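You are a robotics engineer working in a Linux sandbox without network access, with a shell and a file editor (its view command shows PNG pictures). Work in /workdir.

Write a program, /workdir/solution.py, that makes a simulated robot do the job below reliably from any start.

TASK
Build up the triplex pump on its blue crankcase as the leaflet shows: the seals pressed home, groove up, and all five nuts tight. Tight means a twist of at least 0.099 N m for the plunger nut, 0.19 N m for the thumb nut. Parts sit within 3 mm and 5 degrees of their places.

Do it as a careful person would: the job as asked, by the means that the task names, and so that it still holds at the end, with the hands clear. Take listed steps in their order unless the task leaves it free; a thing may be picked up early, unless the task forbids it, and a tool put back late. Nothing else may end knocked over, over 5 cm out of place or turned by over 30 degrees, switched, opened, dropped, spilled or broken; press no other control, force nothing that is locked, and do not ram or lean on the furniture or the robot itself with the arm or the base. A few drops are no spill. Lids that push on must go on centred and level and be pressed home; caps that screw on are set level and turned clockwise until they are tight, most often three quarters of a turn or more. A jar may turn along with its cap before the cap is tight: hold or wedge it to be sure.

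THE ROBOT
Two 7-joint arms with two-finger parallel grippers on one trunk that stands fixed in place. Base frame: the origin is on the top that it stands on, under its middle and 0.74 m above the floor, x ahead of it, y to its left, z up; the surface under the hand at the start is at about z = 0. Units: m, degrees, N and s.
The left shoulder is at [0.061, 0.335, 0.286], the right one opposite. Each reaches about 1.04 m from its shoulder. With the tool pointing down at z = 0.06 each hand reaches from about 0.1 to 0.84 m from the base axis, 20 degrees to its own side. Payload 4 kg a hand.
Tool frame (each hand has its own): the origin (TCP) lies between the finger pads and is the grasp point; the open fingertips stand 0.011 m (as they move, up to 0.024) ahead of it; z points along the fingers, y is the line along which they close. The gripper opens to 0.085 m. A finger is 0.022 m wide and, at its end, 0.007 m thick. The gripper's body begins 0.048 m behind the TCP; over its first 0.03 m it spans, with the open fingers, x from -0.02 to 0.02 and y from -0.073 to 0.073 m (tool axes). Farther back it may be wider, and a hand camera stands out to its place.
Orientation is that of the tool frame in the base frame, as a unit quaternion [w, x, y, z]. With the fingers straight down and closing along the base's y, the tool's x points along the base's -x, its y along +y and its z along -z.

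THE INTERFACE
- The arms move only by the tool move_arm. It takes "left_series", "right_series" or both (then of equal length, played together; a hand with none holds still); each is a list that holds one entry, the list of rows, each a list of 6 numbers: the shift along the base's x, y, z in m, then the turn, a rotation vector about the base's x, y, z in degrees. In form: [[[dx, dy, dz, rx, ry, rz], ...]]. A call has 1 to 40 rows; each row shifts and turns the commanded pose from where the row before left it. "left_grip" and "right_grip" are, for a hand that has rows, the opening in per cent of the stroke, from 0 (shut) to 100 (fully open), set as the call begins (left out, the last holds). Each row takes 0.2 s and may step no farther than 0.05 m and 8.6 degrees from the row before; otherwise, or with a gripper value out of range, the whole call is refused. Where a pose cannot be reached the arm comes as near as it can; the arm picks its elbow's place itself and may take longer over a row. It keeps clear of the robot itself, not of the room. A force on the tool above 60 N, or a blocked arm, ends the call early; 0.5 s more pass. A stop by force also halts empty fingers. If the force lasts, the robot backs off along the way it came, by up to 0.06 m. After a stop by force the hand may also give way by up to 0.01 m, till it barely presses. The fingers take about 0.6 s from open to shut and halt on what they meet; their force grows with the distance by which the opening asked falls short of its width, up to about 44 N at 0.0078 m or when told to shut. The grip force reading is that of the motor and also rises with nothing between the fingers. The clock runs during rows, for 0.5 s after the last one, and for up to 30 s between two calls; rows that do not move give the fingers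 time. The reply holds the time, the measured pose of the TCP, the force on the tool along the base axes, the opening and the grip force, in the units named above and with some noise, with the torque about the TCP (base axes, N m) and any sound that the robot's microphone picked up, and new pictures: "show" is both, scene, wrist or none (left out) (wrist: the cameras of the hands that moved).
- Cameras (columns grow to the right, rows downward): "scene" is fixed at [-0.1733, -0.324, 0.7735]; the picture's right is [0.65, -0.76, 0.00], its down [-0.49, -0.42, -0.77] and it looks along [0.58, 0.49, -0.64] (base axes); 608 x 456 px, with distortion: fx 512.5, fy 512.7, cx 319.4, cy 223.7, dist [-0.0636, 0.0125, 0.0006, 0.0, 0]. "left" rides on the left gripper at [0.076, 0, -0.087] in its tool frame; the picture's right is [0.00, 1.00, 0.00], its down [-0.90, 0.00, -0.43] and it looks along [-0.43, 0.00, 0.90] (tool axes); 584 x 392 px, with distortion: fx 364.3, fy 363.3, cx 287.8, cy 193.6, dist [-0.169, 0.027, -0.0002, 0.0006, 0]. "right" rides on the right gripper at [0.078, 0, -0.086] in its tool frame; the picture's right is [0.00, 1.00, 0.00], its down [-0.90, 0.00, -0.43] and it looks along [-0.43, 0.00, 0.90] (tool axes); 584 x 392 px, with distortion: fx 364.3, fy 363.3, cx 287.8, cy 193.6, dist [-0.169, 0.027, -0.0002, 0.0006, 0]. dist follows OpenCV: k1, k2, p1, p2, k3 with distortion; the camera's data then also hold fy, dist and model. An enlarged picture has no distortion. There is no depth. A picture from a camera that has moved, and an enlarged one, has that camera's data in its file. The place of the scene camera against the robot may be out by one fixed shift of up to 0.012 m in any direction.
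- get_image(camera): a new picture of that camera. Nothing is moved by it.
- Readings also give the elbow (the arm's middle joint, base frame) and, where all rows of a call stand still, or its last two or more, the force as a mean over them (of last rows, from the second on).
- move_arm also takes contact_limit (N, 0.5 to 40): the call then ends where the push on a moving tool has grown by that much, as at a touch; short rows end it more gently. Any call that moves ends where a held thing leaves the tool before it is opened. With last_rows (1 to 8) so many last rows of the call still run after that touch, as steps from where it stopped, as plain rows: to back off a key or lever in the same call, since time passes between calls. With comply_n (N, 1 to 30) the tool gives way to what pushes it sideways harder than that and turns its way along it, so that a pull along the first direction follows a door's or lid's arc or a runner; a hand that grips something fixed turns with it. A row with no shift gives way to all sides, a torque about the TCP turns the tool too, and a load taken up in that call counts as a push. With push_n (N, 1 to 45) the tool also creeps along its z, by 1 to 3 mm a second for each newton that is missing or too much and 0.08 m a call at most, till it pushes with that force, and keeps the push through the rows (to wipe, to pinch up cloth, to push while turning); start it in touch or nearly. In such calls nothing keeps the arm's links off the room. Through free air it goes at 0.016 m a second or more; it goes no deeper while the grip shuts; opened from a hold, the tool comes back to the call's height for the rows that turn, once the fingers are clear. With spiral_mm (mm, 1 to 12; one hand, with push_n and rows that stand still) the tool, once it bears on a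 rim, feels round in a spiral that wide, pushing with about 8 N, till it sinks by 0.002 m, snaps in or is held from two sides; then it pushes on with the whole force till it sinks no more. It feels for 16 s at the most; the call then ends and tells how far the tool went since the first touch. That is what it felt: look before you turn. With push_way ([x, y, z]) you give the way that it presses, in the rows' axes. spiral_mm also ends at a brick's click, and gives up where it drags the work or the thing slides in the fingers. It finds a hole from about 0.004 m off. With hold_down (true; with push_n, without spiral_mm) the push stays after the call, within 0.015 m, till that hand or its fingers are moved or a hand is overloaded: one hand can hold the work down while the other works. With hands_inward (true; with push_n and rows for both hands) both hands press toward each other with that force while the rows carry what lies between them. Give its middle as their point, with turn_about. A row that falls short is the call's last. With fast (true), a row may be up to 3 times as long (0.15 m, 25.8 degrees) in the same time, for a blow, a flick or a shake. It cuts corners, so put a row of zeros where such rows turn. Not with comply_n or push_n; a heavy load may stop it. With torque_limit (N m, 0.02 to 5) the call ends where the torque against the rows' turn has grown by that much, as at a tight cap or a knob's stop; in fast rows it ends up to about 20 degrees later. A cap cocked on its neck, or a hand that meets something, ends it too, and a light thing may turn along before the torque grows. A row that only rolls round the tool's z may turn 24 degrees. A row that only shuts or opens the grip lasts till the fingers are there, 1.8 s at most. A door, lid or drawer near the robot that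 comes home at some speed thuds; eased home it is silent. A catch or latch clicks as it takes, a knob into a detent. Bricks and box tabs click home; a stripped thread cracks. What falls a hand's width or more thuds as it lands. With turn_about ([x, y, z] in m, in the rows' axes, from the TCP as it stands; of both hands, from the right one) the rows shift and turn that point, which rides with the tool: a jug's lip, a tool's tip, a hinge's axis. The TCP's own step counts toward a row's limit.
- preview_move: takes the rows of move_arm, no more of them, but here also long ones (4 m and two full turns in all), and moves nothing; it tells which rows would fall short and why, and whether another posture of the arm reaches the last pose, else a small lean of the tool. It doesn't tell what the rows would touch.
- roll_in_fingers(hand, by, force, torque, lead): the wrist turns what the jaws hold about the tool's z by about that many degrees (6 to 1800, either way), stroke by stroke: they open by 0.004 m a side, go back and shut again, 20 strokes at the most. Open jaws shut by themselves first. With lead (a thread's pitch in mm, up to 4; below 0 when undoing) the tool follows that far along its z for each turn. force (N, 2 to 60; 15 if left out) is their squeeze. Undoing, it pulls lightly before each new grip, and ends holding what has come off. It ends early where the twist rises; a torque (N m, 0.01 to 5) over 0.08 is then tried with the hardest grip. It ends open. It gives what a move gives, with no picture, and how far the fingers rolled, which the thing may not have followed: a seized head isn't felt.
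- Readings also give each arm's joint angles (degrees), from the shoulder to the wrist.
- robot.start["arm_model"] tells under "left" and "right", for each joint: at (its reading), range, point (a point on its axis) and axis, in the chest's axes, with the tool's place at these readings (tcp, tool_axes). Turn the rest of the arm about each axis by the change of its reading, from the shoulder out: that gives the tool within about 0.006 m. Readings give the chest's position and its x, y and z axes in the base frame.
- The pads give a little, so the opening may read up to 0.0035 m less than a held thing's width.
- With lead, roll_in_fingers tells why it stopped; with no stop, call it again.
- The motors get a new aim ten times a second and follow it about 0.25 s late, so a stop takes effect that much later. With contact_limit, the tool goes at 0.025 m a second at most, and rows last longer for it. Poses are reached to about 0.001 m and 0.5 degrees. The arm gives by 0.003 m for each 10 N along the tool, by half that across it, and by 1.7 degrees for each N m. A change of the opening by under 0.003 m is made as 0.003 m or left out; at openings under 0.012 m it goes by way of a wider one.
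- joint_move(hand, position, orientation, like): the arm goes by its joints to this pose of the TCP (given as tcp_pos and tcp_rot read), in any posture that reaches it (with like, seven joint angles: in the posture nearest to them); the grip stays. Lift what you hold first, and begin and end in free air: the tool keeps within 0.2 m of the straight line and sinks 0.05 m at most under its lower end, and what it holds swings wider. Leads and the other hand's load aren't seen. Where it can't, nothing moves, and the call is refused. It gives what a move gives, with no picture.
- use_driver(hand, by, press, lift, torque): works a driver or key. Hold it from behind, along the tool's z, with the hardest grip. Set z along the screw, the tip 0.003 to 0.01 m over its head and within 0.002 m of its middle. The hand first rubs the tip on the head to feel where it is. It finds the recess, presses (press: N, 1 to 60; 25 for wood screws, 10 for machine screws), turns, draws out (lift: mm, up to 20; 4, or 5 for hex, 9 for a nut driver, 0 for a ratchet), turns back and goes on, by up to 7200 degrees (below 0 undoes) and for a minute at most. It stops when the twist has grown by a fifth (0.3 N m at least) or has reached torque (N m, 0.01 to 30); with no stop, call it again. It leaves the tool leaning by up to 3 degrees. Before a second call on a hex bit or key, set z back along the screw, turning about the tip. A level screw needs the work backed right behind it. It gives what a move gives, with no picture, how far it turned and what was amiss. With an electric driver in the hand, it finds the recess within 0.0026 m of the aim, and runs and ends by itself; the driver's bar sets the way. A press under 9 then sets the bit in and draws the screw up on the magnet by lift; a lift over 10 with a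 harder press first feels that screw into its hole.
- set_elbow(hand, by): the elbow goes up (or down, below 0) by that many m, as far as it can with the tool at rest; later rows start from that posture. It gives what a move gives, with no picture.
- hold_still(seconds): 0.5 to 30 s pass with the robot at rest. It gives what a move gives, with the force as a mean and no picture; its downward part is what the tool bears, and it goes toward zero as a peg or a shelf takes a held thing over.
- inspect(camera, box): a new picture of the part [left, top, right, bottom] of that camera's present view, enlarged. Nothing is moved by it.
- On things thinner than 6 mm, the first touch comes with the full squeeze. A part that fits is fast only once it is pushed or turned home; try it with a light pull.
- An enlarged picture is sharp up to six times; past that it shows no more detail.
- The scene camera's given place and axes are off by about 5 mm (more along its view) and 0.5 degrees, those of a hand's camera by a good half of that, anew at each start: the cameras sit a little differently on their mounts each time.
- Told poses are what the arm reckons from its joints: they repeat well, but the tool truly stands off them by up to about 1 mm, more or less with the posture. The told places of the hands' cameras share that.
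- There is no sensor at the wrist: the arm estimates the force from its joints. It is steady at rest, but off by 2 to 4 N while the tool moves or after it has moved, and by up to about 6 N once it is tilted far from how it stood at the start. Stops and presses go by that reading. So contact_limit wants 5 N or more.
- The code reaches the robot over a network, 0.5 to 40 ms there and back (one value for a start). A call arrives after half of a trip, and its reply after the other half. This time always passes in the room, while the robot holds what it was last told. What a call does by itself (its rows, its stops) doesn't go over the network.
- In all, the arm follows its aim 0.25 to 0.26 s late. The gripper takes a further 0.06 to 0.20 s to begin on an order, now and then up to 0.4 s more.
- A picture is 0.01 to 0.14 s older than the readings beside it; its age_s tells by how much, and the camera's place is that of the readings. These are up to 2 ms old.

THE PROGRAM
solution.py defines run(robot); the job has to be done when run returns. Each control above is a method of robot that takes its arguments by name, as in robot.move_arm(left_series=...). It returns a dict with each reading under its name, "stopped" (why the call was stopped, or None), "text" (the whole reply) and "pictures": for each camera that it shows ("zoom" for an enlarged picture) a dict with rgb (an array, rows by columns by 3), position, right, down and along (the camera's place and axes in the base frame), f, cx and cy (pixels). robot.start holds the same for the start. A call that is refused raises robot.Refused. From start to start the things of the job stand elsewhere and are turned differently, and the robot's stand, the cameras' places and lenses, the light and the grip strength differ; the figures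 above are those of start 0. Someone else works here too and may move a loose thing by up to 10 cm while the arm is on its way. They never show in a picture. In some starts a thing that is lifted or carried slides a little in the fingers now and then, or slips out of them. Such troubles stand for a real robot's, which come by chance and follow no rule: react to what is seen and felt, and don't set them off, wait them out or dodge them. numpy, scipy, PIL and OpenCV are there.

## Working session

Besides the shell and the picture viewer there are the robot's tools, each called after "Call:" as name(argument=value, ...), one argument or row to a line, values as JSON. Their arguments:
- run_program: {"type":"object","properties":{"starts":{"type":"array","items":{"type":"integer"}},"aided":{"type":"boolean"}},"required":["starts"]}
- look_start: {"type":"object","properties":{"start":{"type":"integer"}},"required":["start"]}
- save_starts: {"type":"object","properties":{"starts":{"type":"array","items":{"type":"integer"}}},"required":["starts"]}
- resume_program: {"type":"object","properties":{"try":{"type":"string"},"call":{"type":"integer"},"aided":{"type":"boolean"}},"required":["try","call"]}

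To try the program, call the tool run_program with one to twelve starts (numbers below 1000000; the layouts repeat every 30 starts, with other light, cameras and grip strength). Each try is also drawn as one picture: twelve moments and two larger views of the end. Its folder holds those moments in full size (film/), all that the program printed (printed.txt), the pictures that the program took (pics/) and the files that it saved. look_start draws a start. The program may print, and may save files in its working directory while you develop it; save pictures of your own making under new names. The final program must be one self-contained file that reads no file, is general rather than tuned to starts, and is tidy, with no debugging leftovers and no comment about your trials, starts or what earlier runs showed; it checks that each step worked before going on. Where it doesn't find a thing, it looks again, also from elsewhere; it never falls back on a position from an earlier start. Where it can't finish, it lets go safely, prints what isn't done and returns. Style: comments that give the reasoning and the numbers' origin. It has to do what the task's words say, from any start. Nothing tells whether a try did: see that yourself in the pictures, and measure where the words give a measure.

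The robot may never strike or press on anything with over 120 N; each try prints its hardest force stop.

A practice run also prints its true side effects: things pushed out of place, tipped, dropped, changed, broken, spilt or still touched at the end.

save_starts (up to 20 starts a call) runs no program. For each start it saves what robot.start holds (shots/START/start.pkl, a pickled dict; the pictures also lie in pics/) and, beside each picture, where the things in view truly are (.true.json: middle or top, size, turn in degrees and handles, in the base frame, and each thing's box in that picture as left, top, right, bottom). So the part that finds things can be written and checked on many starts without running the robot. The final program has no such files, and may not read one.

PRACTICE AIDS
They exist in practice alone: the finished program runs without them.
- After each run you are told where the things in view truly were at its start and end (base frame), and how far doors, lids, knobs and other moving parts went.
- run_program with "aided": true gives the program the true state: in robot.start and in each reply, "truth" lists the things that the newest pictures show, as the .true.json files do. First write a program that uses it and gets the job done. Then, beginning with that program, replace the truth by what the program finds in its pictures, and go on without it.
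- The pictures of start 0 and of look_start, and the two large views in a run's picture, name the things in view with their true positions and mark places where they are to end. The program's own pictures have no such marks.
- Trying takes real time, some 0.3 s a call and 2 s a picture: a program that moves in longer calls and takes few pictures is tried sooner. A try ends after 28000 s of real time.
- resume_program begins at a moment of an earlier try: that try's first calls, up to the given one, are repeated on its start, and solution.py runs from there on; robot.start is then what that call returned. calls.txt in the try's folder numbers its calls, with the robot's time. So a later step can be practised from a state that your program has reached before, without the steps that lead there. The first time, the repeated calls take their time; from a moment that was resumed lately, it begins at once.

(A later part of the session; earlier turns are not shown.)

Call:
run_program(
  starts=[1,4,13,16],
  aided=true,
)

```text
start 1: the program ran to its end; ended at 2188 s after 448 calls; force stops 0; side effects: none; picture: runs/014_start1/film.png
truly, at the start (base frame, m): ceramic plunger middle [0.434, 0.381, 0.02], turned -117.0 degrees; brass ring middle [0.182, 0.397, 0.005], turned -101.0 degrees; ceramic plunger middle [0.283, 0.336, 0.02], turned 23.0 degrees; brass ring middle [0.254, 0.231, 0.005], turned -124.0 degrees; ceramic plunger middle [0.194, 0.24, 0.02], turned -52.0 degrees; brass ring middle [0.224, -0.098, 0.005], turned 126.0 degrees; pump manifold middle [0.412, 0.039, 0.028], turned -87.0 degrees; plunger nut middle [0.389, 0.636, 0.007], turned -75.0 degrees; plunger seal middle [0.479, 0.146, 0.005], turned -93.0 degrees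; plunger nut middle [0.479, 0.429, 0.007], turned -104.0 degrees; plunger seal middle [0.133, 0.071, 0.005], turned 179.0 degrees; plunger nut middle [0.28, 0.556, 0.007], turned -12.0 degrees; plunger seal middle [0.476, -0.036, 0.005], turned -159.0 degrees; thumb nut middle [0.352, 0.583, 0.007], turned -96.0 degrees; thumb nut middle [0.462, 0.257, 0.007], turned -70.0 degrees; push pin middle [0.347, -0.135, 0.016], turned -90.0 degrees
truly, at the end (base frame, m): ceramic plunger middle [0.36, 0.27, 0.068], turned 134.0 degrees; brass ring middle [0.182, 0.397, 0.005], turned -101.0 degrees; ceramic plunger middle [0.36, 0.31, 0.068], turned -47.0 degrees; brass ring middle [0.254, 0.231, 0.005], turned -124.0 degrees; ceramic plunger middle [0.36, 0.23, 0.068], turned -84.0 degrees; brass ring middle [0.224, -0.098, 0.005], turned 126.0 degrees; pump manifold middle [0.412, 0.039, 0.028], turned -87.0 degrees; plunger nut middle [0.36, 0.23, 0.094], turned 133.0 degrees; plunger seal middle [0.479, 0.146, 0.005], turned -93.0 degrees; plunger nut middle [0.479, 0.429, 0.007], turned -104.0 degrees; plunger seal middle [0.133, 0.071, 0.005], turned 179.0 degrees; plunger nut middle [0.28, 0.556, 0.007], turned -12.0 degrees; plunger seal middle [0.476, -0.036, 0.005], turned -159.0 degrees; thumb nut middle [0.352, 0.583, 0.007], turned -96.0 degrees; thumb nut middle [0.462, 0.257, 0.007], turned -70.0 degrees; leaflet middle [0.616, 0.287, 0.133], turned -87.0 degrees

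start 4: the program ran to its end; ended at 1762 s after 605 calls; force stops 0; side effects: none; picture: runs/014_start4/film.png
truly, at the start (base frame, m): ceramic plunger middle [0.171, -0.36, 0.02], turned -25.0 degrees; brass ring middle [0.598, -0.273, 0.005], turned -108.0 degrees; ceramic plunger middle [0.269, -0.155, 0.02], turned 111.0 degrees; brass ring middle [0.477, -0.517, 0.005], turned -90.0 degrees; ceramic plunger middle [0.299, 0.056, 0.02], turned -75.0 degrees; brass ring middle [0.215, -0.319, 0.005], turned 0.0 degrees; pump manifold middle [0.676, -0.395, 0.028], turned -49.0 degrees; plunger nut middle [0.35, -0.464, 0.007], turned -121.0 degrees; plunger seal middle [0.293, -0.353, 0.005], turned 113.0 degrees; plunger nut middle [0.294, -0.08, 0.007], turned 130.0 degrees; plunger seal middle [0.426, -0.459, 0.005], turned -59.0 degrees; plunger nut middle [0.35, -0.363, 0.007], turned 173.0 degrees; plunger seal middle [0.448, -0.133, 0.005], turned -32.0 degrees; thumb nut middle [0.195, 0.071, 0.007], turned -156.0 degrees; leaflet middle [0.607, -0.072, 0.133], turned -45.0 degrees; safety catch middle [0.665, -0.605, 0.01], turned -45.0 degrees
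truly, at the end (base frame, m): ceramic plunger middle [0.389, -0.233, 0.068], turned -36.0 degrees; brass ring middle [0.446, -0.29, 0.053], turned -121.0 degrees; ceramic plunger middle [0.418, -0.262, 0.068], turned -38.0 degrees; brass ring middle [0.418, -0.262, 0.053], turned 11.0 degrees; ceramic plunger middle [0.446, -0.29, 0.068], turned 123.0 degrees; brass ring middle [0.39, -0.233, 0.053], turned -134.0 degrees; pump manifold middle [0.676, -0.395, 0.028], turned -49.0 degrees; plunger nut middle [0.417, -0.262, 0.094], turned -155.0 degrees; plunger seal middle [0.293, -0.353, 0.005], turned 113.0 degrees; plunger nut middle [0.446, -0.29, 0.094], turned 0.0 degrees; plunger seal middle [0.426, -0.459, 0.005], turned -59.0 degrees; plunger nut middle [0.389, -0.233, 0.094], turned 140.0 degrees; plunger seal middle [0.446, -0.29, 0.062], turned -96.0 degrees; thumb nut middle [0.034, -0.163, 0.007], turned -20.0 degrees; thumb nut middle [0.195, 0.071, 0.007], turned -156.0 degrees; leaflet middle [0.607, -0.072, 0.133], turned -45.0 degrees

start 13: the program ran to its end; ended at 1283 s after 336 calls; force stops 0; side effects: none; picture: runs/014_start13/film.png
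truly, at the start (base frame, m): ceramic plunger middle [0.307, 0.43, 0.02], turned -74.0 degrees; brass ring middle [0.415, -0.073, 0.005], turned 53.0 degrees; ceramic plunger middle [0.248, 0.513, 0.02], turned 127.0 degrees; ceramic plunger middle [0.169, 0.287, 0.02], turned -39.0 degrees; brass ring middle [0.463, 0.097, 0.005], turned -82.0 degrees; pump manifold middle [0.46, 0.273, 0.028], turned 102.0 degrees; plunger nut middle [0.207, 0.087, 0.007], turned 28.0 degrees; plunger seal middle [0.49, 0.025, 0.005], turned 101.0 degrees; plunger nut middle [0.217, 0.242, 0.007], turned 174.0 degrees; plunger seal middle [0.554, -0.081, 0.005], turned -56.0 degrees; plunger nut middle [0.412, 0.515, 0.007], turned 29.0 degrees; plunger seal middle [0.276, 0.19, 0.005], turned -11.0 degrees; thumb nut middle [0.478, 0.522, 0.007], turned 73.0 degrees; thumb nut middle [0.157, 0.408, 0.007], turned -125.0 degrees; push pin middle [0.347, -0.185, 0.016], turned -90.0 degrees; leaflet middle [0.629, 0.22, 0.133], turned -90.0 degrees
truly, at the end (base frame, m): ceramic plunger middle [0.36, 0.18, 0.068], turned 152.0 degrees; brass ring middle [0.415, -0.073, 0.005], turned 53.0 degrees; ceramic plunger middle [0.36, 0.22, 0.068], turned -6.0 degrees; ceramic plunger middle [0.36, 0.26, 0.068], turned -29.0 degrees; brass ring middle [0.463, 0.097, 0.005], turned -82.0 degrees; pump manifold middle [0.46, 0.273, 0.028], turned 102.0 degrees; plunger nut middle [0.36, 0.22, 0.094], turned -22.0 degrees; plunger seal middle [0.49, 0.025, 0.005], turned 101.0 degrees; plunger nut middle [0.217, 0.242, 0.007], turned 174.0 degrees; plunger seal middle [0.554, -0.081, 0.005], turned -56.0 degrees; plunger nut middle [0.36, 0.18, 0.094], turned -110.0 degrees; plunger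 seal middle [0.276, 0.19, 0.005], turned -11.0 degrees; thumb nut middle [0.478, 0.522, 0.007], turned 73.0 degrees; thumb nut middle [0.157, 0.408, 0.007], turned -125.0 degrees; leaflet middle [0.629, 0.22, 0.133], turned -90.0 degrees

start 16: the program ran to its end; ended at 603 s after 273 calls; force stops 0; side effects: none; picture: runs/014_start16/film.png
truly, at the start (base frame, m): brass ring middle [0.279, -0.415, 0.005], turned -140.0 degrees; ceramic plunger middle [0.024, -0.115, 0.02], turned 176.0 degrees; brass ring middle [0.244, -0.23, 0.005], turned -40.0 degrees; ceramic plunger middle [0.43, -0.102, 0.02], turned -86.0 degrees; brass ring middle [0.551, -0.42, 0.005], turned -139.0 degrees; pump manifold middle [0.709, -0.266, 0.028], turned -115.0 degrees; plunger nut middle [0.149, 0.029, 0.007], turned 69.0 degrees; plunger seal middle [0.488, -0.305, 0.005], turned 167.0 degrees; plunger nut middle [0.323, -0.389, 0.007], turned 127.0 degrees; plunger seal middle [0.496, -0.183, 0.005], turned -108.0 degrees; plunger nut middle [0.364, -0.063, 0.007], turned -150.0 degrees; plunger seal middle [0.413, -0.588, 0.005], turned 140.0 degrees; thumb nut middle [0.165, -0.11, 0.007], turned 19.0 degrees; thumb nut middle [0.151, -0.219, 0.007], turned -37.0 degrees; leaflet middle [0.552, -0.025, 0.133], turned -45.0 degrees; safety catch middle [0.594, -0.535, 0.01], turned -45.0 degrees
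truly, at the end (base frame, m): ceramic plunger middle [0.347, -0.191, 0.068], turned -172.0 degrees; brass ring middle [0.279, -0.415, 0.005], turned -140.0 degrees; ceramic plunger middle [-0.246, -0.062, 0.02], turned 176.0 degrees; brass ring middle [0.244, -0.23, 0.005], turned -40.0 degrees; ceramic plunger middle [0.375, -0.219, 0.068], turned -131.0 degrees; brass ring middle [0.551, -0.42, 0.005], turned -139.0 degrees; pump manifold middle [0.709, -0.266, 0.028], turned -115.0 degrees; plunger nut middle [0.149, 0.029, 0.007], turned 69.0 degrees; plunger seal middle [0.488, -0.305, 0.005], turned 167.0 degrees; plunger nut middle [0.323, -0.389, 0.007], turned 127.0 degrees; plunger seal middle [0.496, -0.183, 0.005], turned -108.0 degrees; plunger nut middle [0.364, -0.063, 0.007], turned -150.0 degrees; plunger seal middle [0.413, -0.588, 0.005], turned 140.0 degrees; thumb nut middle [0.165, -0.11, 0.007], turned 19.0 degrees; thumb nut middle [0.151, -0.219, 0.007], turned -37.0 degrees; leaflet middle [0.552, -0.025, 0.133], turned -45.0 degrees
```

```bash
cd /workdir; for s in 1 4 13 16; do echo "=== $s"; cat runs/014_start$s/printed.txt | tail -2 | cut -c1-200; grep -v '^   #' runs/014_start$s/debug.txt | grep -v '^identify\|^pick\|^case\|^refit' | cut -c1-150 | head -38; done
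```

```text
=== 1
set down [ 0.2705  0.0001 -0.0001] 0 150 lean 24.05004443029094 [ 0.3787 -0.0024  0.0526]
hold plunger [-0.098  -0.     22.3004] 0.2 slid [ 0.0288 -0.045  -0.5667] 0.5 share 0.5
lowered plunger -0.04 high 0.6
seen plunger -0.04 [-0.8043 -0.3801  0.6753] 102 0.72 home 102
set down [ 0.4492  0.5105 -0.0001] 0 190 lean 8.15023636732451 [ 0.1641 -0.9593 -0.0474]
hold plunger [ 0.608  -0.     21.3994] 0.1 slid [-0.195   0.042  -0.4363] 0.6 share 0.51
lowered plunger 0.0 high 0.5
seen plunger 0.0 [ 0.0094 -0.6052  2.3714] 100 0.71 home 99
set down [ 0.3304  0.0302 -0.0001] 0 0 lean 0.0 [-0.3902 -0.2249 -0.6474]
   REFUSED joint_move it found no way there; nothing moved
TROUBLE the left arm finds no way: it found no way there; nothing moved
seen plunger 0.04 [-1.7975 -0.9981 10.7157] -73 -0.51 home -84
hold plunger [ 0.1021 -0.     21.6999] 0.1 slid [-0.178   0.0418 -1.0204] 0.6 share 0.53
lowered plunger 0.04 high 0.9
seen plunger 0.04 [-0.7017 -0.3447  0.8438] 104 0.74 home 104
hold plunger nut [ 0.0786 -0.     21.5999] 0.1 slid [ 0.8245 -0.1398 -1.9641] 2.0 share 0.5
lowered plunger nut -0.04 high 2.7
screwed 0.3275859807749962
seen plunger nut -0.04 [ 1.538  -0.4568  5.1332] 92 0.82 home 90
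TROUBLE the plunger nut is not seen on its seat
seen plunger nut -0.04 [ 1.7736 -0.3101  5.1247] 87 0.78 home 83
TROUBLE the part slipped from the fingers
seen plunger nut -0.04 [ 1.9599 -0.4061  5.0188] 99 0.88 home 89
lowered plunger nut -0.04 high -2.1
screwed 0.35077793066109286
seen plunger nut -0.04 [ 0.9476 -0.332   3.2128] 94 0.83 home 93
TROUBLE the plunger nut is not seen on its seat
seen plunger nut -0.04 [-0.0918 -0.2176  0.6547] 98 0.85 home 98
lowered plunger nut -0.04 high -6.5
screwed -2.216545243589974
seen plunger nut -0.04 [ 0.5969 -0.3826  3.0275] 94 0.83 home 90
TROUBLE the plunger nut is not seen on its seat
seen plunger nut -0.04 [-0.2682 -0.377   1.3084] 86 0.76 home 86
lowered plunger nut -0.04 high -5.8
screwed 0.8762666993547753
seen plunger nut -0.04 [ 1.5506 -0.3495  4.8613] 94 0.84 home 84
TROUBLE the plunger nut is not seen on its seat
seen plunger nut -0.04 [ 1.5611 -0.3484  5.1122] 86 0.76 home 79
=== 4
hold plunger [ 0.8842  0.     20.9985] 0.1 slid [-0.1858 -1.3472  1.1344] 0.4 share 0.6
lowered plunger -0.04 high 1.0
seen plunger -0.04 [0.2562 0.0448 4.4454] 111 0.79 home 105
TROUBLE the plunger is not seen on its seat
seen plunger -0.04 [0.5606 0.3733 5.4681] 106 0.75 home 103
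lowered plunger -0.04 high 5.3
lowered plunger -0.04 high 5.2
lowered plunger -0.04 high 5.1
TROUBLE the plunger does not go down onto its seat
set down [ 0.5242 -0.1971 -0.0001] 0 -225 lean 0.0 [0.7044 0.3753 5.0784]
seen plunger -0.04 [-0.7107  0.1498 14.0952] -75 -0.53 home -77
hold plunger [-0.3643  0.     21.7001] 0.0 slid [-0.8418 -1.3164 -0.7912] 0.3 share 0.46
lowered plunger -0.04 high 0.8
seen plunger -0.04 [ 0.2619 -0.5482  1.1058] 102 0.73 home 102
set down [ 0.2901 -0.0071 -0.0001] 0 260 lean 15.992244543136138 [ 0.2288 -0.1776 -0.0102]
hold plunger [ 0.1953  0.     21.4993] 0.3 slid [-0.7588 -1.1218 -0.371 ] 0.5 share 0.47
lowered plunger 0.0 high 0.6
seen plunger 0.0 [0.6399 0.3589 4.3851] 102 0.73 home 100
TROUBLE the plunger is not seen on its seat
seen plunger 0.0 [0.5252 0.3295 4.4274] 108 0.77 home 105
lowered plunger 0.0 high 4.2
lowered plunger 0.0 high 4.4
lowered plunger 0.0 high 4.1
TROUBLE the plunger does not go down onto its seat
set down [ 0.5242 -0.1971 -0.0001] 0 -225 lean 0.21182801460417977 [0.3707 0.3055 4.4376]
seen plunger 0.0 [-0.9188 -1.3472  1.1656] -67 -0.48 home -67
hold plunger [ 0.2267  0.     20.4004] -0.1 slid [-1.2518 -1.2704  1.192 ] 0.4 share 0.49
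lowered plunger 0.0 high 0.3
seen plunger 0.0 [-0.1112 -0.6594  1.1389] 99 0.70 home 99
set down [ 0.3983 -0.537  -0.0001] 0 220 lean 32.3253003391267 [ 1.0711 -0.4444  0.0898]
hold plunger [ 0.1402  0.     22.0999] 0.0 slid [-0.4191 -1.0827 -0.9427] 0.6 share 0.56
lowered plunger 0.04 high 0.7
seen plunger 0.04 [0.7523 0.2191 3.3025] 103 0.73 home 100
TROUBLE the plunger is not seen on its seat
seen plunger 0.04 [-0.1637 -0.7107  0.0413] 90 0.64 home 90
lowered plunger 0.04 high -0.2
seen plunger 0.04 [0.2382 0.0418 1.392 ] 95 0.68 home 93
set down [ 0.3538 -0.0281 -0.0001] 0 250 lean 8.063900941356735 [ 1.8412  0.9708 -0.1102]
=== 13
set down [ 0.4501  0.4295 -0.0001] 0 200 lean 15.993536480664488 [-0.367  -0.3813 -0.038 ]
hold plunger [-0.0955  0.     22.0998] -0.1 slid [ 0.4961 -0.3317 -0.3325] 0.6 share 0.54
lowered plunger -0.04 high 0.5
seen plunger -0.04 [1.0302 0.3327 4.7284] 102 0.72 home 101
TROUBLE the plunger is not seen on its seat
seen plunger -0.04 [0.2155 0.3111 2.9898] 108 0.76 home 104
lowered plunger -0.04 high 2.9
seen plunger -0.04 [-0.2035 -0.2204  1.1931] 98 0.68 home 98
set down [ 0.3598  0.6094 -0.0001] 0 220 lean 16.21052169963761 [ 0.3972 -0.2317  0.062 ]
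hold plunger [ 0.7571  0.     21.7   ] 0.0 slid [ 0.0054  0.0077 -1.1112] 0.4 share 0.52
lowered plunger 0.0 high 1.1
seen plunger 0.0 [-0.8473 -0.0403  0.8221] 96 0.68 home 96
set down [ 0.3306  0.0393 -0.0001] 0 150 lean 31.890863332300427 [-0.5922 -1.2135 -0.138 ]
hold plunger [ 0.6692  0.     21.7983] 0.2 slid [ 0.3822 -0.166  -0.5112] 0.4 share 0.58
lowered plunger 0.04 high 0.4
seen plunger 0.04 [0.9403 0.1742 3.2833] 88 0.62 home 85
TROUBLE the plunger is not seen on its seat
seen plunger 0.04 [-0.001   0.1588  1.04  ] 92 0.65 home 92
lowered plunger 0.04 high 0.9
seen plunger 0.04 [ 0.5011 -0.0166  2.8358] 92 0.66 home 91
TROUBLE the plunger is not seen on its seat
seen plunger 0.04 [ 0.9793 -0.0365  3.9922] 100 0.71 home 94
lowered plunger 0.04 high 3.9
lowered plunger 0.04 high 3.7
lowered plunger 0.04 high 3.6
TROUBLE the plunger does not go down onto its seat
set down [ 0.4501  0.4295 -0.0001] 0 -270 lean 0.08104081461164014 [0.1323 0.372  3.7302]
seen plunger 0.04 [-1.3085  1.1531 11.1831] -76 -0.52 home -92
hold plunger [ 0.7648 -0.     21.9047] -0.3 slid [ 1.1122 -0.143  -0.7619] 0.7 share 0.52
lowered plunger 0.04 high 0.6
seen plunger 0.04 [ 0.9039 -0.0614  3.5023] 91 0.64 home 88
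TROUBLE the plunger is not seen on its seat
seen plunger 0.04 [ 1.258  -0.0835  4.489 ] 89 0.64 home 87
lowered plunger 0.04 high 4.3
lowered plunger 0.04 high 4.4
lowered plunger 0.04 high 4.2
TROUBLE the plunger does not go down onto its seat
set down [ 0.4501  0.4295 -0.0001] 0 -270 lean -0.08115617003210218 [ 0.3329 -0.6283  4.227 ]
=== 16
hold plunger [-0.1033  0.     21.6002] 0.1 slid [-0.325  -0.5669 -1.0635] 0.6 share 0.59
lowered plunger -0.04 high 0.9
seen plunger -0.04 [1.4475 0.789  4.6529] 95 0.68 home 95
TROUBLE the plunger is not seen on its seat
seen plunger -0.04 [0.7316 0.0583 2.0899] 106 0.75 home 105
lowered plunger -0.04 high 1.9
seen plunger -0.04 [1.1365 0.4583 3.2049] 104 0.74 home 101
TROUBLE the plunger is not seen on its seat
seen plunger -0.04 [0.7566 0.1436 2.1444] 103 0.73 home 102
lowered plunger -0.04 high 2.0
seen plunger -0.04 [ 0.3198 -0.2636  0.6711] 109 0.77 home 109
set down [ 0.264   0.0223 -0.0001] 0 260 lean 32.238949033382085 [0.7873 1.1789 0.3637]
hold plunger [ 0.5625 -0.     22.3016] -0.2 slid [ 0.1949 -0.7264 -1.2135] 0.6 share 0.54
lowered plunger 0.0 high 1.0
seen plunger 0.0 [ 0.5009 -0.4128  2.2902] 101 0.72 home 101
set down [-0.2454 -0.061  -0.0001] 0 90 lean 0.00011446484643329313 [-0.1124  0.3184 -0.0363]
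TROUBLE the hand met something on its way up: stopped in row 19 (left hand): the arm was blocked (upper arm on something outside); the commanded pose 
TROUBLE the hand met something on its way up: stopped in row 5 (left hand): the arm was blocked (upper arm on something outside); the commanded pose i
TROUBLE the hand met something on its way up: stopped in row 6 (left hand): the arm was blocked (upper arm on something outside); the commanded pose i
TROUBLE the hand met something on its way up: stopped in row 6 (left hand): the arm was blocked (upper arm on something outside); the commanded pose i
TROUBLE the hand met something on its way: stopped in row 3 (left hand): the arm was blocked; the commanded pose is now the measured one
TROUBLE the hand met something on its way: stopped in row 3 (left hand): the arm was blocked; the commanded pose is now the measured one
   REFUSED joint_move it found no way there; nothing moved
TROUBLE the right arm finds no way: it found no way there; nothing moved
seen plunger 0.04 [1.2309 1.1695 8.6652] -73 -0.52 home -77
TROUBLE the hand met something on its way: stopped in row 3 (left hand): the arm was blocked (upper arm on something outside); the commanded pose is n
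TROUBLE the hand met something on its way: stopped in row 3 (left hand): the arm was blocked; the commanded pose is now the measured one
TROUBLE the hand met something on its way: stopped in row 3 (left hand): the arm was blocked (upper arm on something outside); the commanded pose is n
TROUBLE the hand met something on its way: stopped in row 3 (left hand): the arm was blocked; the commanded pose is now the measured one
TROUBLE the hand met something on its way: stopped in row 3 (left hand): the arm was blocked (upper arm on something outside); the commanded pose is n
Stopped: the hand met something on its way: stopped in row 3 (left hand): the arm was blocked (upper arm on something outside); the commanded pose is 
real 647 from 09:29:13
```

```bash
cd /workdir && grep -B7 -A2 'REFUSED' runs/014_start1/debug.txt | cut -c1-170 | head -14; echo; grep -n 'pick plunger \[ 0.02' -B12 -A14 runs/014_start16/debug.txt | cut -c1-170; echo; grep -n -m1 'pick seal' -A34 runs/014_start4/debug.txt | cut -c1-190; tail -3 runs/014_start4/debug.txt | cut -c1-150
```

```text
   #103 move_ r1 t209.9 p[0.3303 0.03   0.0412] F[-1.1 -0.3  1. ] Tz-0.22 w0.0337 q[ 28  47 -39 104  42  44  91] 
   #104 move_ r3 t211.0 p[0.3305 0.0296 0.0913] F[-0.1  0.3 -0.9] Tz-0.11 w0.0337 q[ 25  43 -43 102  37  50  94] 
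   #105 move_ r20 t215.6 p[0.2303 0.0102 0.3593] F[-0.1 -0.7 -0.6] Tz-0.09 w0.0337 q[ 40  11 -29  86   6  84  -5] 
   #106 joint r t217.6 p[0.2299 0.0098 0.3596] F[-0.2  0.  -0.5] Tz0.05 w0.0337 q[61  9 -3 87  0 84  0] 
   #107 move_ r1 t218.3 p[0.23   0.0098 0.3596] F[-0.2  0.1 -0.6] Tz0.05 w0.0337 q[61  9 -3 87  0 84  0] 
   #108 move_ r1 t219.0 p[0.23   0.0098 0.3596] F[-0.2 -0.1 -0.5] Tz0.05 w0.0337 q[61  9 -3 87  0 84  0] 
   #109 joint r t222.6 p[0.1613 0.0771 0.9856] F[-3.4  0.   3.3] Tz-0.61 w0.0337 q[ 72 -15  -2  62  -3  28   2] 
   REFUSED joint_move it found no way there; nothing moved
TROUBLE the left arm finds no way: it found no way there; nothing moved
   #110 move_ l1 t223.4 p[0.4743 0.259  0.9858] F[3.6 1.4 0.3] Tz0.1 w0.0343 q[ 11 -15   1  62   0  28   0] 

89-   #99 move_ r17 t211.8 p[ 0.348  -0.191   0.1651] F[-0.2  0.  -0.6] Tz-0.02 w0.0335 q[ 30  13   6 122  -2  45  22] 
90-seen plunger 0.0 [ 0.5009 -0.4128  2.2902] 101 0.72 home 101
91-   #102 move_ r10 t215.4 p[ 0.4021 -0.1649  0.3597] F[1.6 0.2 0.3] Tz0.06 w0.0335 q[32  9  8 87 -2 84  2] 
92-   #103 joint r t216.6 p[ 0.4017 -0.1644  0.3597] F[ 1.   0.8 -0.6] Tz-0.12 w0.0335 q[28  9  3 87 -1 84  1] 
93-   #104 move_ r1 t217.3 p[ 0.4018 -0.1645  0.3596] F[ 1.1  0.9 -0.6] Tz-0.13 w0.0335 q[28  9  3 87 -1 84  1] 
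94-   #105 move_ r1 t218.1 p[ 0.4017 -0.1645  0.3597] F[ 0.9  0.8 -0.6] Tz-0.11 w0.0335 q[28  9  3 87 -1 84  1] 
95-   #106 joint r t221.6 p[ 0.4292 -0.1298  0.9861] F[ 3.6 -1.1 -2.8] Tz0.49 w0.0335 q[ 27 -15   0  62  -2  28   1] 
96-   #107 joint l t225.2 p[ 0.2438 -0.0022  0.3598] F[ 0.  -0.4  0.1] Tz0.11 w0.0853 q[59  9 -3 87  1 84  0] 
97-   #108 move_ l12 t228.2 p[ 0.3598 -0.1465  0.2201] F[-1.1 -0.6 -2.4] Tz0.19 w0.0853 q[ 24  33 -30  92 -14  43  65] 
98-   #110 move_ l11 t230.9 p[ 0.3402 -0.177   0.22  ] F[ 0.2 -0.7 -1.4] Tz-0.01 w0.0853 q[68 28 10 91 -7 42  4] 
99-   #112 move_ l18 t235.7 p[ 0.0246 -0.1286  0.1119] F[ 0.3  0.9 -0.6] Tz0.04 w0.0335 q[ 94  33  -1 100   1  47  -5] 
100-identify plunger 0/1:132/149~2 90/177:-12/119~0
101:pick plunger [ 0.024  -0.1144  0.    ] 0 1 pose 90.0 0.0
102-   #115 move_ l17 t240.6 p[ 0.0237 -0.1142  0.0411] F[ 0.6 -0.8  0.1] Tz0.04 w0.0335 q[ 94  40  -1 106   2  34  -6] 
103-   #116 move_ l1 t241.7 p[ 0.0237 -0.1143  0.0412] F[ 0.6 -1.   0.1] Tz0.04 w0.018 q[ 94  40  -1 106   2  34  -6] 
104-   #117 move_ l3 t242.9 p[ 0.0241 -0.1143  0.0809] F[ 0.5  0.7 -1.2] Tz0.02 w0.018 q[ 94  35  -2 104   2  40  -6] 
105-   #118 move_ l14 t251.2 p[-0.2458 -0.0609  0.0804] F[0.2 0.  0. ] Tz0.08 w0.018 q[ 90  74 -86  93  74  85 -92] 
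106-   #119 move_ l3 t252.3 p[-0.2453 -0.0602  0.0549] F[ 1.4 -0.7  0.6] Tz0.1 w0.018 q[ 91  76 -84  94  76  84 -93] 
107-   #120 move_ l21 t256.1 p[-0.2455 -0.0606  0.0411] F[ 0.4 -0.3  1.2] Tz0.0 w0.018 q[ 91  77 -83  94  77  82 -93] stopped in row 16 (left hand): the force on the tool
108-set down [-0.2454 -0.061  -0.0001] 0 90 lean 0.00011446484643329313 [-0.1124  0.3184 -0.0363]
109-   #121 move_ l1 t257.0 p[-0.2455 -0.0607  0.041 ] F[ 0.4 -0.6  0.8] Tz0.01 w0.034 q[ 91  77 -83  94  77  82 -93] 
110-   #122 move_ l3 t258.1 p[-0.2452 -0.0606  0.0912] F[ 0.5  1.  -0.3] Tz0.04 w0.034 q[ 90  72 -86  92  73  86 -91] 
111-   #123 move_ l20 t262.4 p[ 0.239  -0.0063  0.3582] F[ 0.5  1.6 -1. ] Tz-0.13 w0.034 q[  12   43 -103   85   43  102  -47] stopped in row 19 (left hand): the arm was 
112-TROUBLE the hand met something on its way up: stopped in row 19 (left hand): the arm was blocked (upper arm on something outside); the commanded pose is now the measu
113-   #124 move_ l1 t263.1 p[ 0.2393 -0.0061  0.3579] F[ 0.4  1.6 -0.9] Tz-0.14 w0.034 q[  12   43 -103   85   43  102  -47]  the left upper arm leant on something, up t
114-   #125 move_ l1 t263.8 p[ 0.2393 -0.0061  0.3579] F[ 0.6  1.6 -0.8] Tz-0.14 w0.034 q[  12   43 -103   85   43  102  -47]  the left upper arm leant on something, up t
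115-   #126 move_ l6 t265.3 p[ 0.2382 -0.0054  0.3597] F[ 1.1  1.2 -1.6] Tz0.1 w0.034 q[  12   43 -103   85   43  102  -46] stopped in row 5 (left hand): the arm was bloc

427:pick seal [ 0.4485 -0.1337  0.    ] 0 -1 pose 200.0 0.0
428-   #429 move_ r17 t1416.9 p[ 0.4476 -0.135   0.0254] F[-1.  -1.4  2.2] Tz-0.17 w0.0459 q[ 38  41  17 109 -21  33  13] 
429-   #430 move_ r1 t1418.5 p[ 0.4475 -0.135   0.0254] F[-1.1 -1.4  2.3] Tz-0.17 w0.0276 q[ 38  41  17 109 -21  33  13] 
430-   #431 move_ r3 t1419.7 p[ 0.4482 -0.1346  0.0658] F[ 0.2 -1.2  1.7] Tz-0.32 w0.0276 q[ 41  37  21 108 -20  39  12] 
431-   #432 move_ r15 t1423.2 p[ 0.4447 -0.2895  0.1597] F[-0.4 -0.4  0. ] Tz-0.04 w0.0276 q[ 38  25  44 112 -22  52 -27] 
432-hold seal [ 1.4695 -0.     20.8939] 0.2 slid [-1.1118 -1.4988 -0.9296] 0.0 share 0.66
433-   #435 move_ r38 t1428.6 p[ 0.4449 -0.2913  0.1128] F[-0.2 -0.1  3. ] Tz-0.15 w0.0276 q[ 34  30  40 115 -27  45 -23] stopped in row 24 (right hand): the force on the tool changed by as 
434-lowered seal -0.04 high 30.3
435-   #436 move_ r2 t1433.2 p[ 0.4451 -0.2893  0.0843] F[ 0.5 -1.6  2.5] Tz-0.22 w0.0276 q[ 32  33  37 116 -30  41 -21] stopped in row 2 (right hand): it sank and bears again, or is held fr
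436-   #437 move_ r8 t1434.9 p[ 0.4455 -0.2897  0.0843] F[-0.6  0.5  2.3] Tz-0.21 w0.0276 q[ 32  33  37 116 -30  41 -21] stopped in row 6 (right hand): the force on the tool changed by as mu
437-lowered seal -0.04 high 1.8
438-   #438 move_ r1 t1435.6 p[ 0.4455 -0.2898  0.0842] F[-0.1  0.2  1.2] Tz-0.21 w0.0443 q[ 32  33  37 116 -30  41 -21] 
439-   #439 move_ r2 t1436.5 p[ 0.4474 -0.2894  0.1003] F[-0.2 -1.6  0.2] Tz-0.22 w0.0443 q[ 33  31  38 116 -29  42 -22] 
440-   #440 move_ r1 t1437.7 p[ 0.4474 -0.2894  0.1002] F[-0.2 -1.6  0.1] Tz-0.21 w0.0223 q[ 33  31  38 116 -29  42 -22] 
441-   #441 move_ r23 t1441.7 p[ 0.4477 -0.2899  0.0908] F[ 0.9 -1.8  2.7] Tz-0.25 w0.022 q[ 32  32  37 116 -29  41 -21] stopped in row 18 (right hand): the force on the tool changed by as m
442-pressed 24 -0.1 snap
443-   #442 move_ r1 t1442.5 p[ 0.4465 -0.2892  0.0945] F[-0.9 -2.1 -0.4] Tz-0.25 w0.022 q[ 32  32  37 116 -29  42 -21] 
444-   #443 move_ r3 t1443.6 p[ 0.446  -0.2897  0.1652] F[0.6 0.2 0.7] Tz-0.16 w0.044 q[ 37  24  42 111 -21  52 -29] 
445-   #444 move_ r17 t1447.5 p[ 0.4463 -0.2892  0.1641] F[-0.1 -1.5  1.1] Tz-0.07 w0.044 q[ 20  21  19 110  -9  50  49] 
446-seen seal -0.04 [-0.1233 -0.2416  3.1869] 154 0.84 home 147
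447-TROUBLE the seal is not seen on its seat
448-   #447 move_ r1 t1449.8 p[ 0.4463 -0.2892  0.1641] F[-0.1 -1.5  0.9] Tz-0.07 w0.044 q[ 20  21  19 110  -9  50  49] 
449-   #448 move_ r1 t1450.5 p[ 0.446  -0.2893  0.1847] F[ 0.7 -0.7 -0.5] Tz-0.38 w0.044 q[ 21  19  20 108  -8  54  48] 
450-   #449 move_ r6 t1452.3 p[ 0.4461 -0.2896  0.1643] F[ 0.7 -1.4  1.3] Tz-0.24 w0.044 q[ 20  21  19 110  -9  50  49] 
451-seen seal -0.04 [-0.2782 -0.3381  2.5969] 159 0.86 home 146
452-   #452 move_ r17 t1457.7 p[ 0.4465 -0.2891  0.1644] F[ 0.5 -1.4  1. ] Tz0.02 w0.044 q[ 37  24  43 111 -21  52 -28] 
453-   #453 move_ r18 t1461.9 p[ 0.4458 -0.2893  0.0859] F[-0.4 -1.6  1.2] Tz-0.24 w0.044 q[ 31  33  36 116 -30  40 -21] 
454-   #454 move_ r1 t1463.0 p[ 0.4452 -0.2902  0.0859] F[-1.5 -2.   2.9] Tz-0.22 w0.0276 q[ 31  33  36 116 -30  40 -21] 
455-   #455 move_ r8 t1464.7 p[ 0.4452 -0.2902  0.0859] F[ 0.4 -2.4  3.1] Tz-0.2 w0.0276 q[ 31  32  36 117 -30  40 -21] stopped in row 6 (right hand): the force on the tool changed by as muc
456-lowered seal -0.04 high 2.4
457-   #456 move_ r1 t1465.9 p[ 0.4462 -0.2893  0.0859] F[ 0.2 -2.1  0.5] Tz-0.14 w0.0443 q[ 31  33  36 116 -30  40 -21] 
458-   #457 move_ r2 t1466.8 p[ 0.448  -0.2886  0.1011] F[ 0.2 -0.5 -0.4] Tz-0.26 w0.0443 q[ 32  31  37 115 -28  43 -23] 
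459-   #458 move_ r1 t1467.8 p[ 0.4469 -0.2885  0.1011] F[-0.9 -0.9  0.5] Tz-0.36 w0.0223 q[ 33  31  38 115 -27  42 -24] 
460-   #459 move_ r23 t1471.8 p[ 0.4478 -0.2885  0.0908] F[-1.4 -0.8  2.9] Tz-0.05 w0.0223 q[ 32  32  36 116 -28  41 -23] stopped in row 18 (right hand): the force on the tool changed by as 
461-pressed 24 -0.1 None
Stopped: the seal is not seen on its seat. Not fitted: seal, seal, seal, manifold, thumb nut, thumb nut.
   #605 move_ r4 t1762.0 p[ 0.4459 -0.2893  0.3097] F[-0.5 -0.5 -0.6] Tz-0.27 w0.0443 q[18 11 14 94 -3 75 42] 
real 2354 from 09:29:12
```

View /workdir/runs/014_start16/film.png

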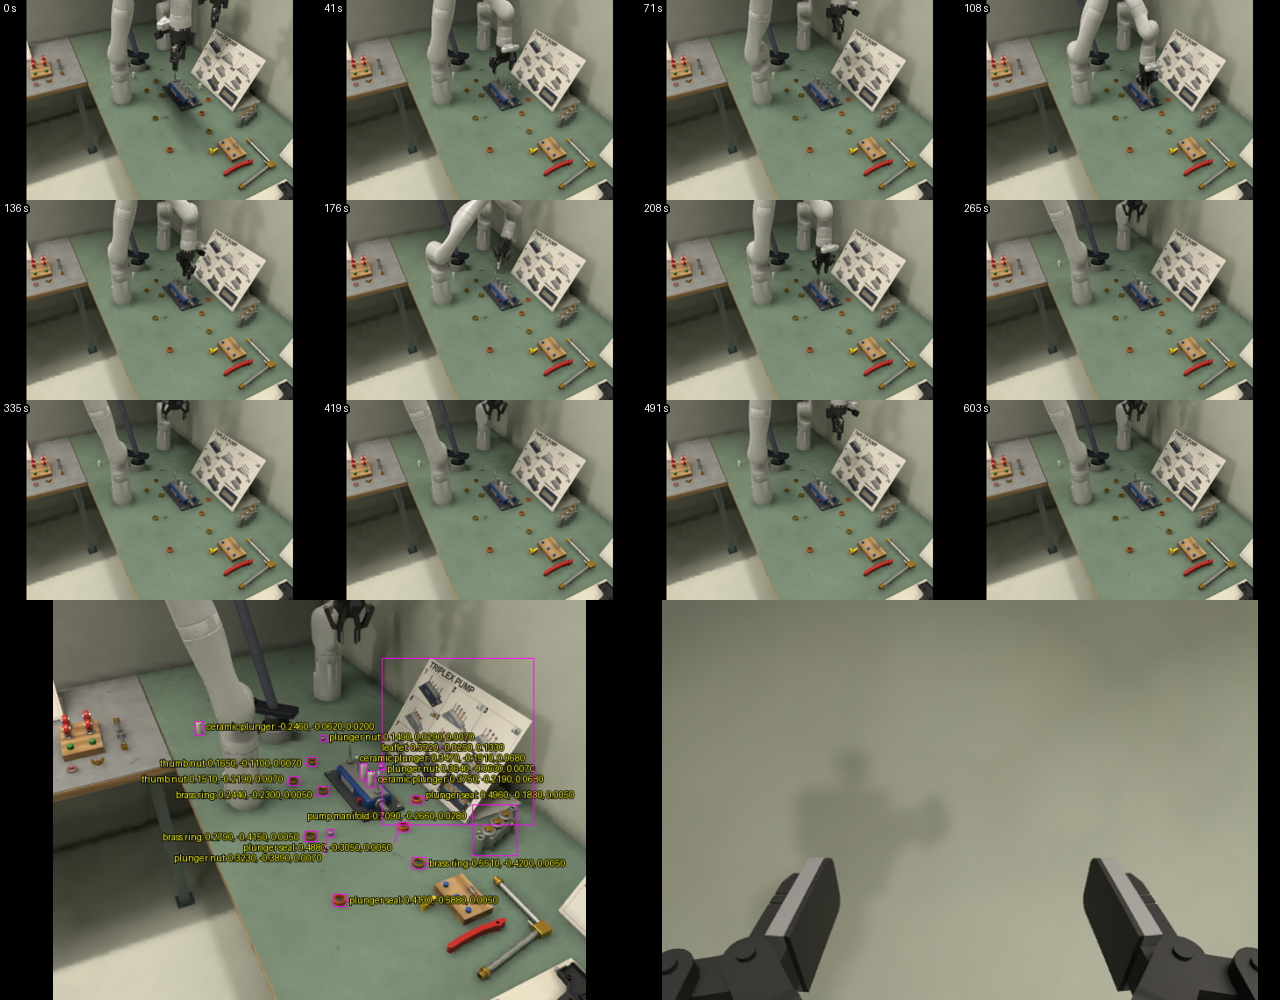

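```bash
cd /workdir && grep -l set_elbow runs/*/solution.py | head -3; for s in 1 4 13; do grep -v '^   #' runs/014_start$s/debug.txt | grep -A3 '^hold \(plunger nut\|brass\|seal\)' | grep -v '^seen\|^TROUBLE\|^--\|^ident\|^pick' | cut -c1-120; done; grep -m1 -A14 'lowered plunger nut' runs/014_start1/debug.txt | cut -c1-250;  grep -m1 -A12 'lowered plunger nut' runs/014_start13/debug.txt | cut -c1-250
```

```text
runs/011_start0/solution.py
runs/011_start10/solution.py
runs/011_start12/solution.py
hold plunger nut [ 0.0786 -0.     21.5999] 0.1 slid [ 0.8245 -0.1398 -1.9641] 2.0 share 0.5
lowered plunger nut -0.04 high 2.7
screwed 0.3275859807749962
hold plunger nut [ 0.0311  0.     21.5001] -0.1 slid [ 0.7044 -1.5777 -2.0458] 0.9 share 0.5
lowered plunger nut -0.04 high 2.6
screwed 1.577755923147418
hold plunger nut [ 0.4828 -0.     21.4003] -0.0 slid [ 0.6225 -1.314  -2.5517] 0.1 share 0.47
lowered plunger nut 0.0 high 3.0
screwed 1.9489699483227758
hold plunger nut [ 0.4652  0.     21.3973] 0.4 slid [ 0.6871 -1.5244 -2.7784] 1.5 share 0.52
lowered plunger nut 0.04 high 3.8
lowered plunger nut 0.04 high 3.4
lowered plunger nut 0.04 high 2.9
hold brass ring [-0.1324  0.     20.5   ] 0.0 slid [-0.6993 -1.478   2.0524] 0.2 share 0.77
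lowered brass ring -0.04 high 0.4
hold brass ring [-0.0381 -0.     20.3   ] -0.1 slid [-0.4737 -1.0742  0.109 ] 0.0 share 0.77
lowered brass ring 0.0 high -0.3
hold brass ring [ 0.1273 -0.     19.6998] 0.1 slid [-1.1429 -1.373  -0.1818] 0.0 share 0.72
lowered brass ring 0.04 high -0.0
hold brass ring [ 0.7162  0.     19.1015] -0.1 slid [-1.2689 -1.2832 -0.2707] 0.1 share 0.78
lowered brass ring 0.04 high 0.1
hold seal [ 1.4695 -0.     20.8939] 0.2 slid [-1.1118 -1.4988 -0.9296] 0.0 share 0.66
lowered seal -0.04 high 30.3
lowered seal -0.04 high 1.8
pressed 24 -0.1 snap
hold plunger nut [-0.8791 -0.     20.9988] -0.1 slid [ 0.9782  0.2528 -1.5988] 1.6 share 0.49
lowered plunger nut -0.04 high 1.3
screwed -2.372529605608777
hold plunger nut [-0.5936  0.     21.5012] 0.1 slid [ 0.1696 -0.2023 -1.4425] 1.6 share 0.48
lowered plunger nut 0.0 high 1.7
lowered plunger nut -0.04 high 2.7
   #144 move_ l1 t294.1 p[0.3602 0.2312 0.1238] F[ 1.1 -0.3 -1. ] Tz0.32 w0.0316 q[  2  20 -20 125  11  37  61] 
   #145 move_ l1 t294.9 p[0.3593 0.2301 0.1256] F[ 1.3 -0.4 -1.2] Tz0.1 w0.0316 q[  2  19 -20 125  11  37  60] 
   #146 roll_ l t351.9 p[0.3598 0.2303 0.1237] F[ 0.3 -0.5 -3.2] Tz0.13 w0.0248 q[-15  25 -44 124  28  41  42]  fingers rolled: 720.0 strokes: 6
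   #147 move_ l1 t352.6 p[0.3598 0.2306 0.1236] F[ 0.4 -0.5 -2.9] Tz0.11 w0.0248 q[-16  25 -45 125  27  40  43] 
   #148 roll_ l t410.4 p[0.3599 0.2299 0.1214] F[ 0.3 -1.  -2.1] Tz0.16 w0.0248 q[-16  25 -45 125  28  40  42]  fingers rolled: 720.0 strokes: 6
   #149 move_ l1 t411.2 p[0.3603 0.2306 0.1203] F[-0.1 -1.3 -2.1] Tz0.19 w0.0248 q[-17  25 -45 125  28  40  43] 
   #150 roll_ l t468.7 p[0.3599 0.23   0.1183] F[ 0.9 -0.1 -0.8] Tz0.2 w0.0248 q[-16  25 -44 126  29  39  41]  fingers rolled: 720.0 strokes: 6
   #151 move_ l1 t469.4 p[0.3603 0.2299 0.1184] F[ 1.  -0.2 -1.3] Tz0.15 w0.0248 q[-16  26 -45 125  28  40  42] 
   #152 roll_ l t507.1 p[0.36   0.2301 0.1186] F[ 0.7 -0.3 -1.6] Tz0.22 w0.0248 q[-29  37 -68 125  47  50  49] the twist at the wrist rose to the torque asked for fingers rolled: 184.0 strokes: 5
   #153 move_ l1 t507.8 p[0.3602 0.2299 0.1178] F[ 0.4 -0.4 -1.6] Tz0.33 w0.0248 q[-29  37 -68 125  47  50  49] 
   #154 roll_ l t518.4 p[0.3602 0.2298 0.1183] F[ 2.2 -0.1 -0.7] Tz0.18 w0.0248 q[-33  49 -82 124  57  63 157]  fingers rolled: 120.0 strokes: 2
   #155 move_ l1 t519.1 p[0.3594 0.2305 0.1167] F[ 2.4 -0.3 -0.8] Tz0.16 w0.0248 q[-33  49 -82 125  57  63 157] 
   #156 roll_ l t539.0 p[0.3597 0.2303 0.1166] F[ 0.6 -0.2 -1.1] Tz0.22 w0.0248 q[ -9  23 -34 125  21  37  17] the twist at the wrist rose to the torque asked for fingers rolled: 0.0 strokes: 2
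   #157 move_ l1 t539.7 p[0.3598 0.2302 0.1178] F[ 0.4 -0.3 -1.4] Tz0.16 w0.0248 q[ -9  23 -34 125  21  38  17] 
lowered plunger nut -0.04 high 1.3
   #253 move_ l1 t498.3 p[0.3607 0.1795 0.1232] F[ 0.6  0.9 -0.3] Tz-0.06 w0.0319 q[ 10  22 -20 122  12  39  51] 
   #254 move_ l1 t499.0 p[0.3618 0.1801 0.1252] F[ 0.5 -0.1 -1.6] Tz-0.15 w0.0319 q[ 10  21 -21 122  12  39  51] 
   #255 roll_ l t556.4 p[0.36   0.1805 0.1229] F[ 0.9 -0.4 -0.4] Tz-0.1 w0.0252 q[  0  24 -33 122  20  39  43]  fingers rolled: 720.0 strokes: 6
   #256 move_ l1 t557.1 p[0.3605 0.1796 0.1217] F[ 0.1 -0.5 -0.7] Tz-0.21 w0.0252 q[  1  24 -33 122  20  40  42] 
   #257 roll_ l t614.4 p[0.3603 0.1795 0.12  ] F[-1.   1.5  0.5] Tz-0.03 w0.0252 q[  2  25 -33 121  20  41  43]  fingers rolled: 720.0 strokes: 6
   #258 move_ l1 t615.3 p[0.3599 0.1799 0.1196] F[-0.3  1.3 -0.3] Tz-0.1 w0.0252 q[  1  24 -33 122  20  39  43] 
   #259 roll_ l t672.2 p[0.3604 0.1801 0.1173] F[ 0.7  0.8 -1. ] Tz-0.11 w0.0252 q[  0  25 -34 122  21  39  43]  fingers rolled: 720.0 strokes: 6
   #260 move_ l1 t673.0 p[0.3605 0.179  0.1174] F[-0.4  0.6 -0.5] Tz-0.02 w0.0252 q[  0  25 -34 122  21  39  43] 
   #261 roll_ l t751.8 p[0.3596 0.1798 0.1185] F[0.3 0.5 0.7] Tz-0.05 w0.0252 q[-20  40 -69 122  50  53  87] the twist at the wrist rose to the torque asked for fingers rolled: 543.0 strokes: 9
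   #262 move_ l1 t752.6 p[0.3612 0.1789 0.116 ] F[0.3 1.  0. ] Tz-0.15 w0.0252 q[-20  41 -69 121  50  54  88] 
   #263 roll_ l t772.3 p[0.3601 0.1795 0.1162] F[ 0.2  0.7 -1.1] Tz-0.04 w0.0249 q[-22  47 -77 121  55  60 151]  fingers rolled: 120.0 strokes: 3
   #264 move_ l1 t773.0 p[0.3599 0.1795 0.1161] F[ 0.4  1.3 -0.7] Tz0.04 w0.0249 q[-22  47 -77 122  55  60 150] 
```

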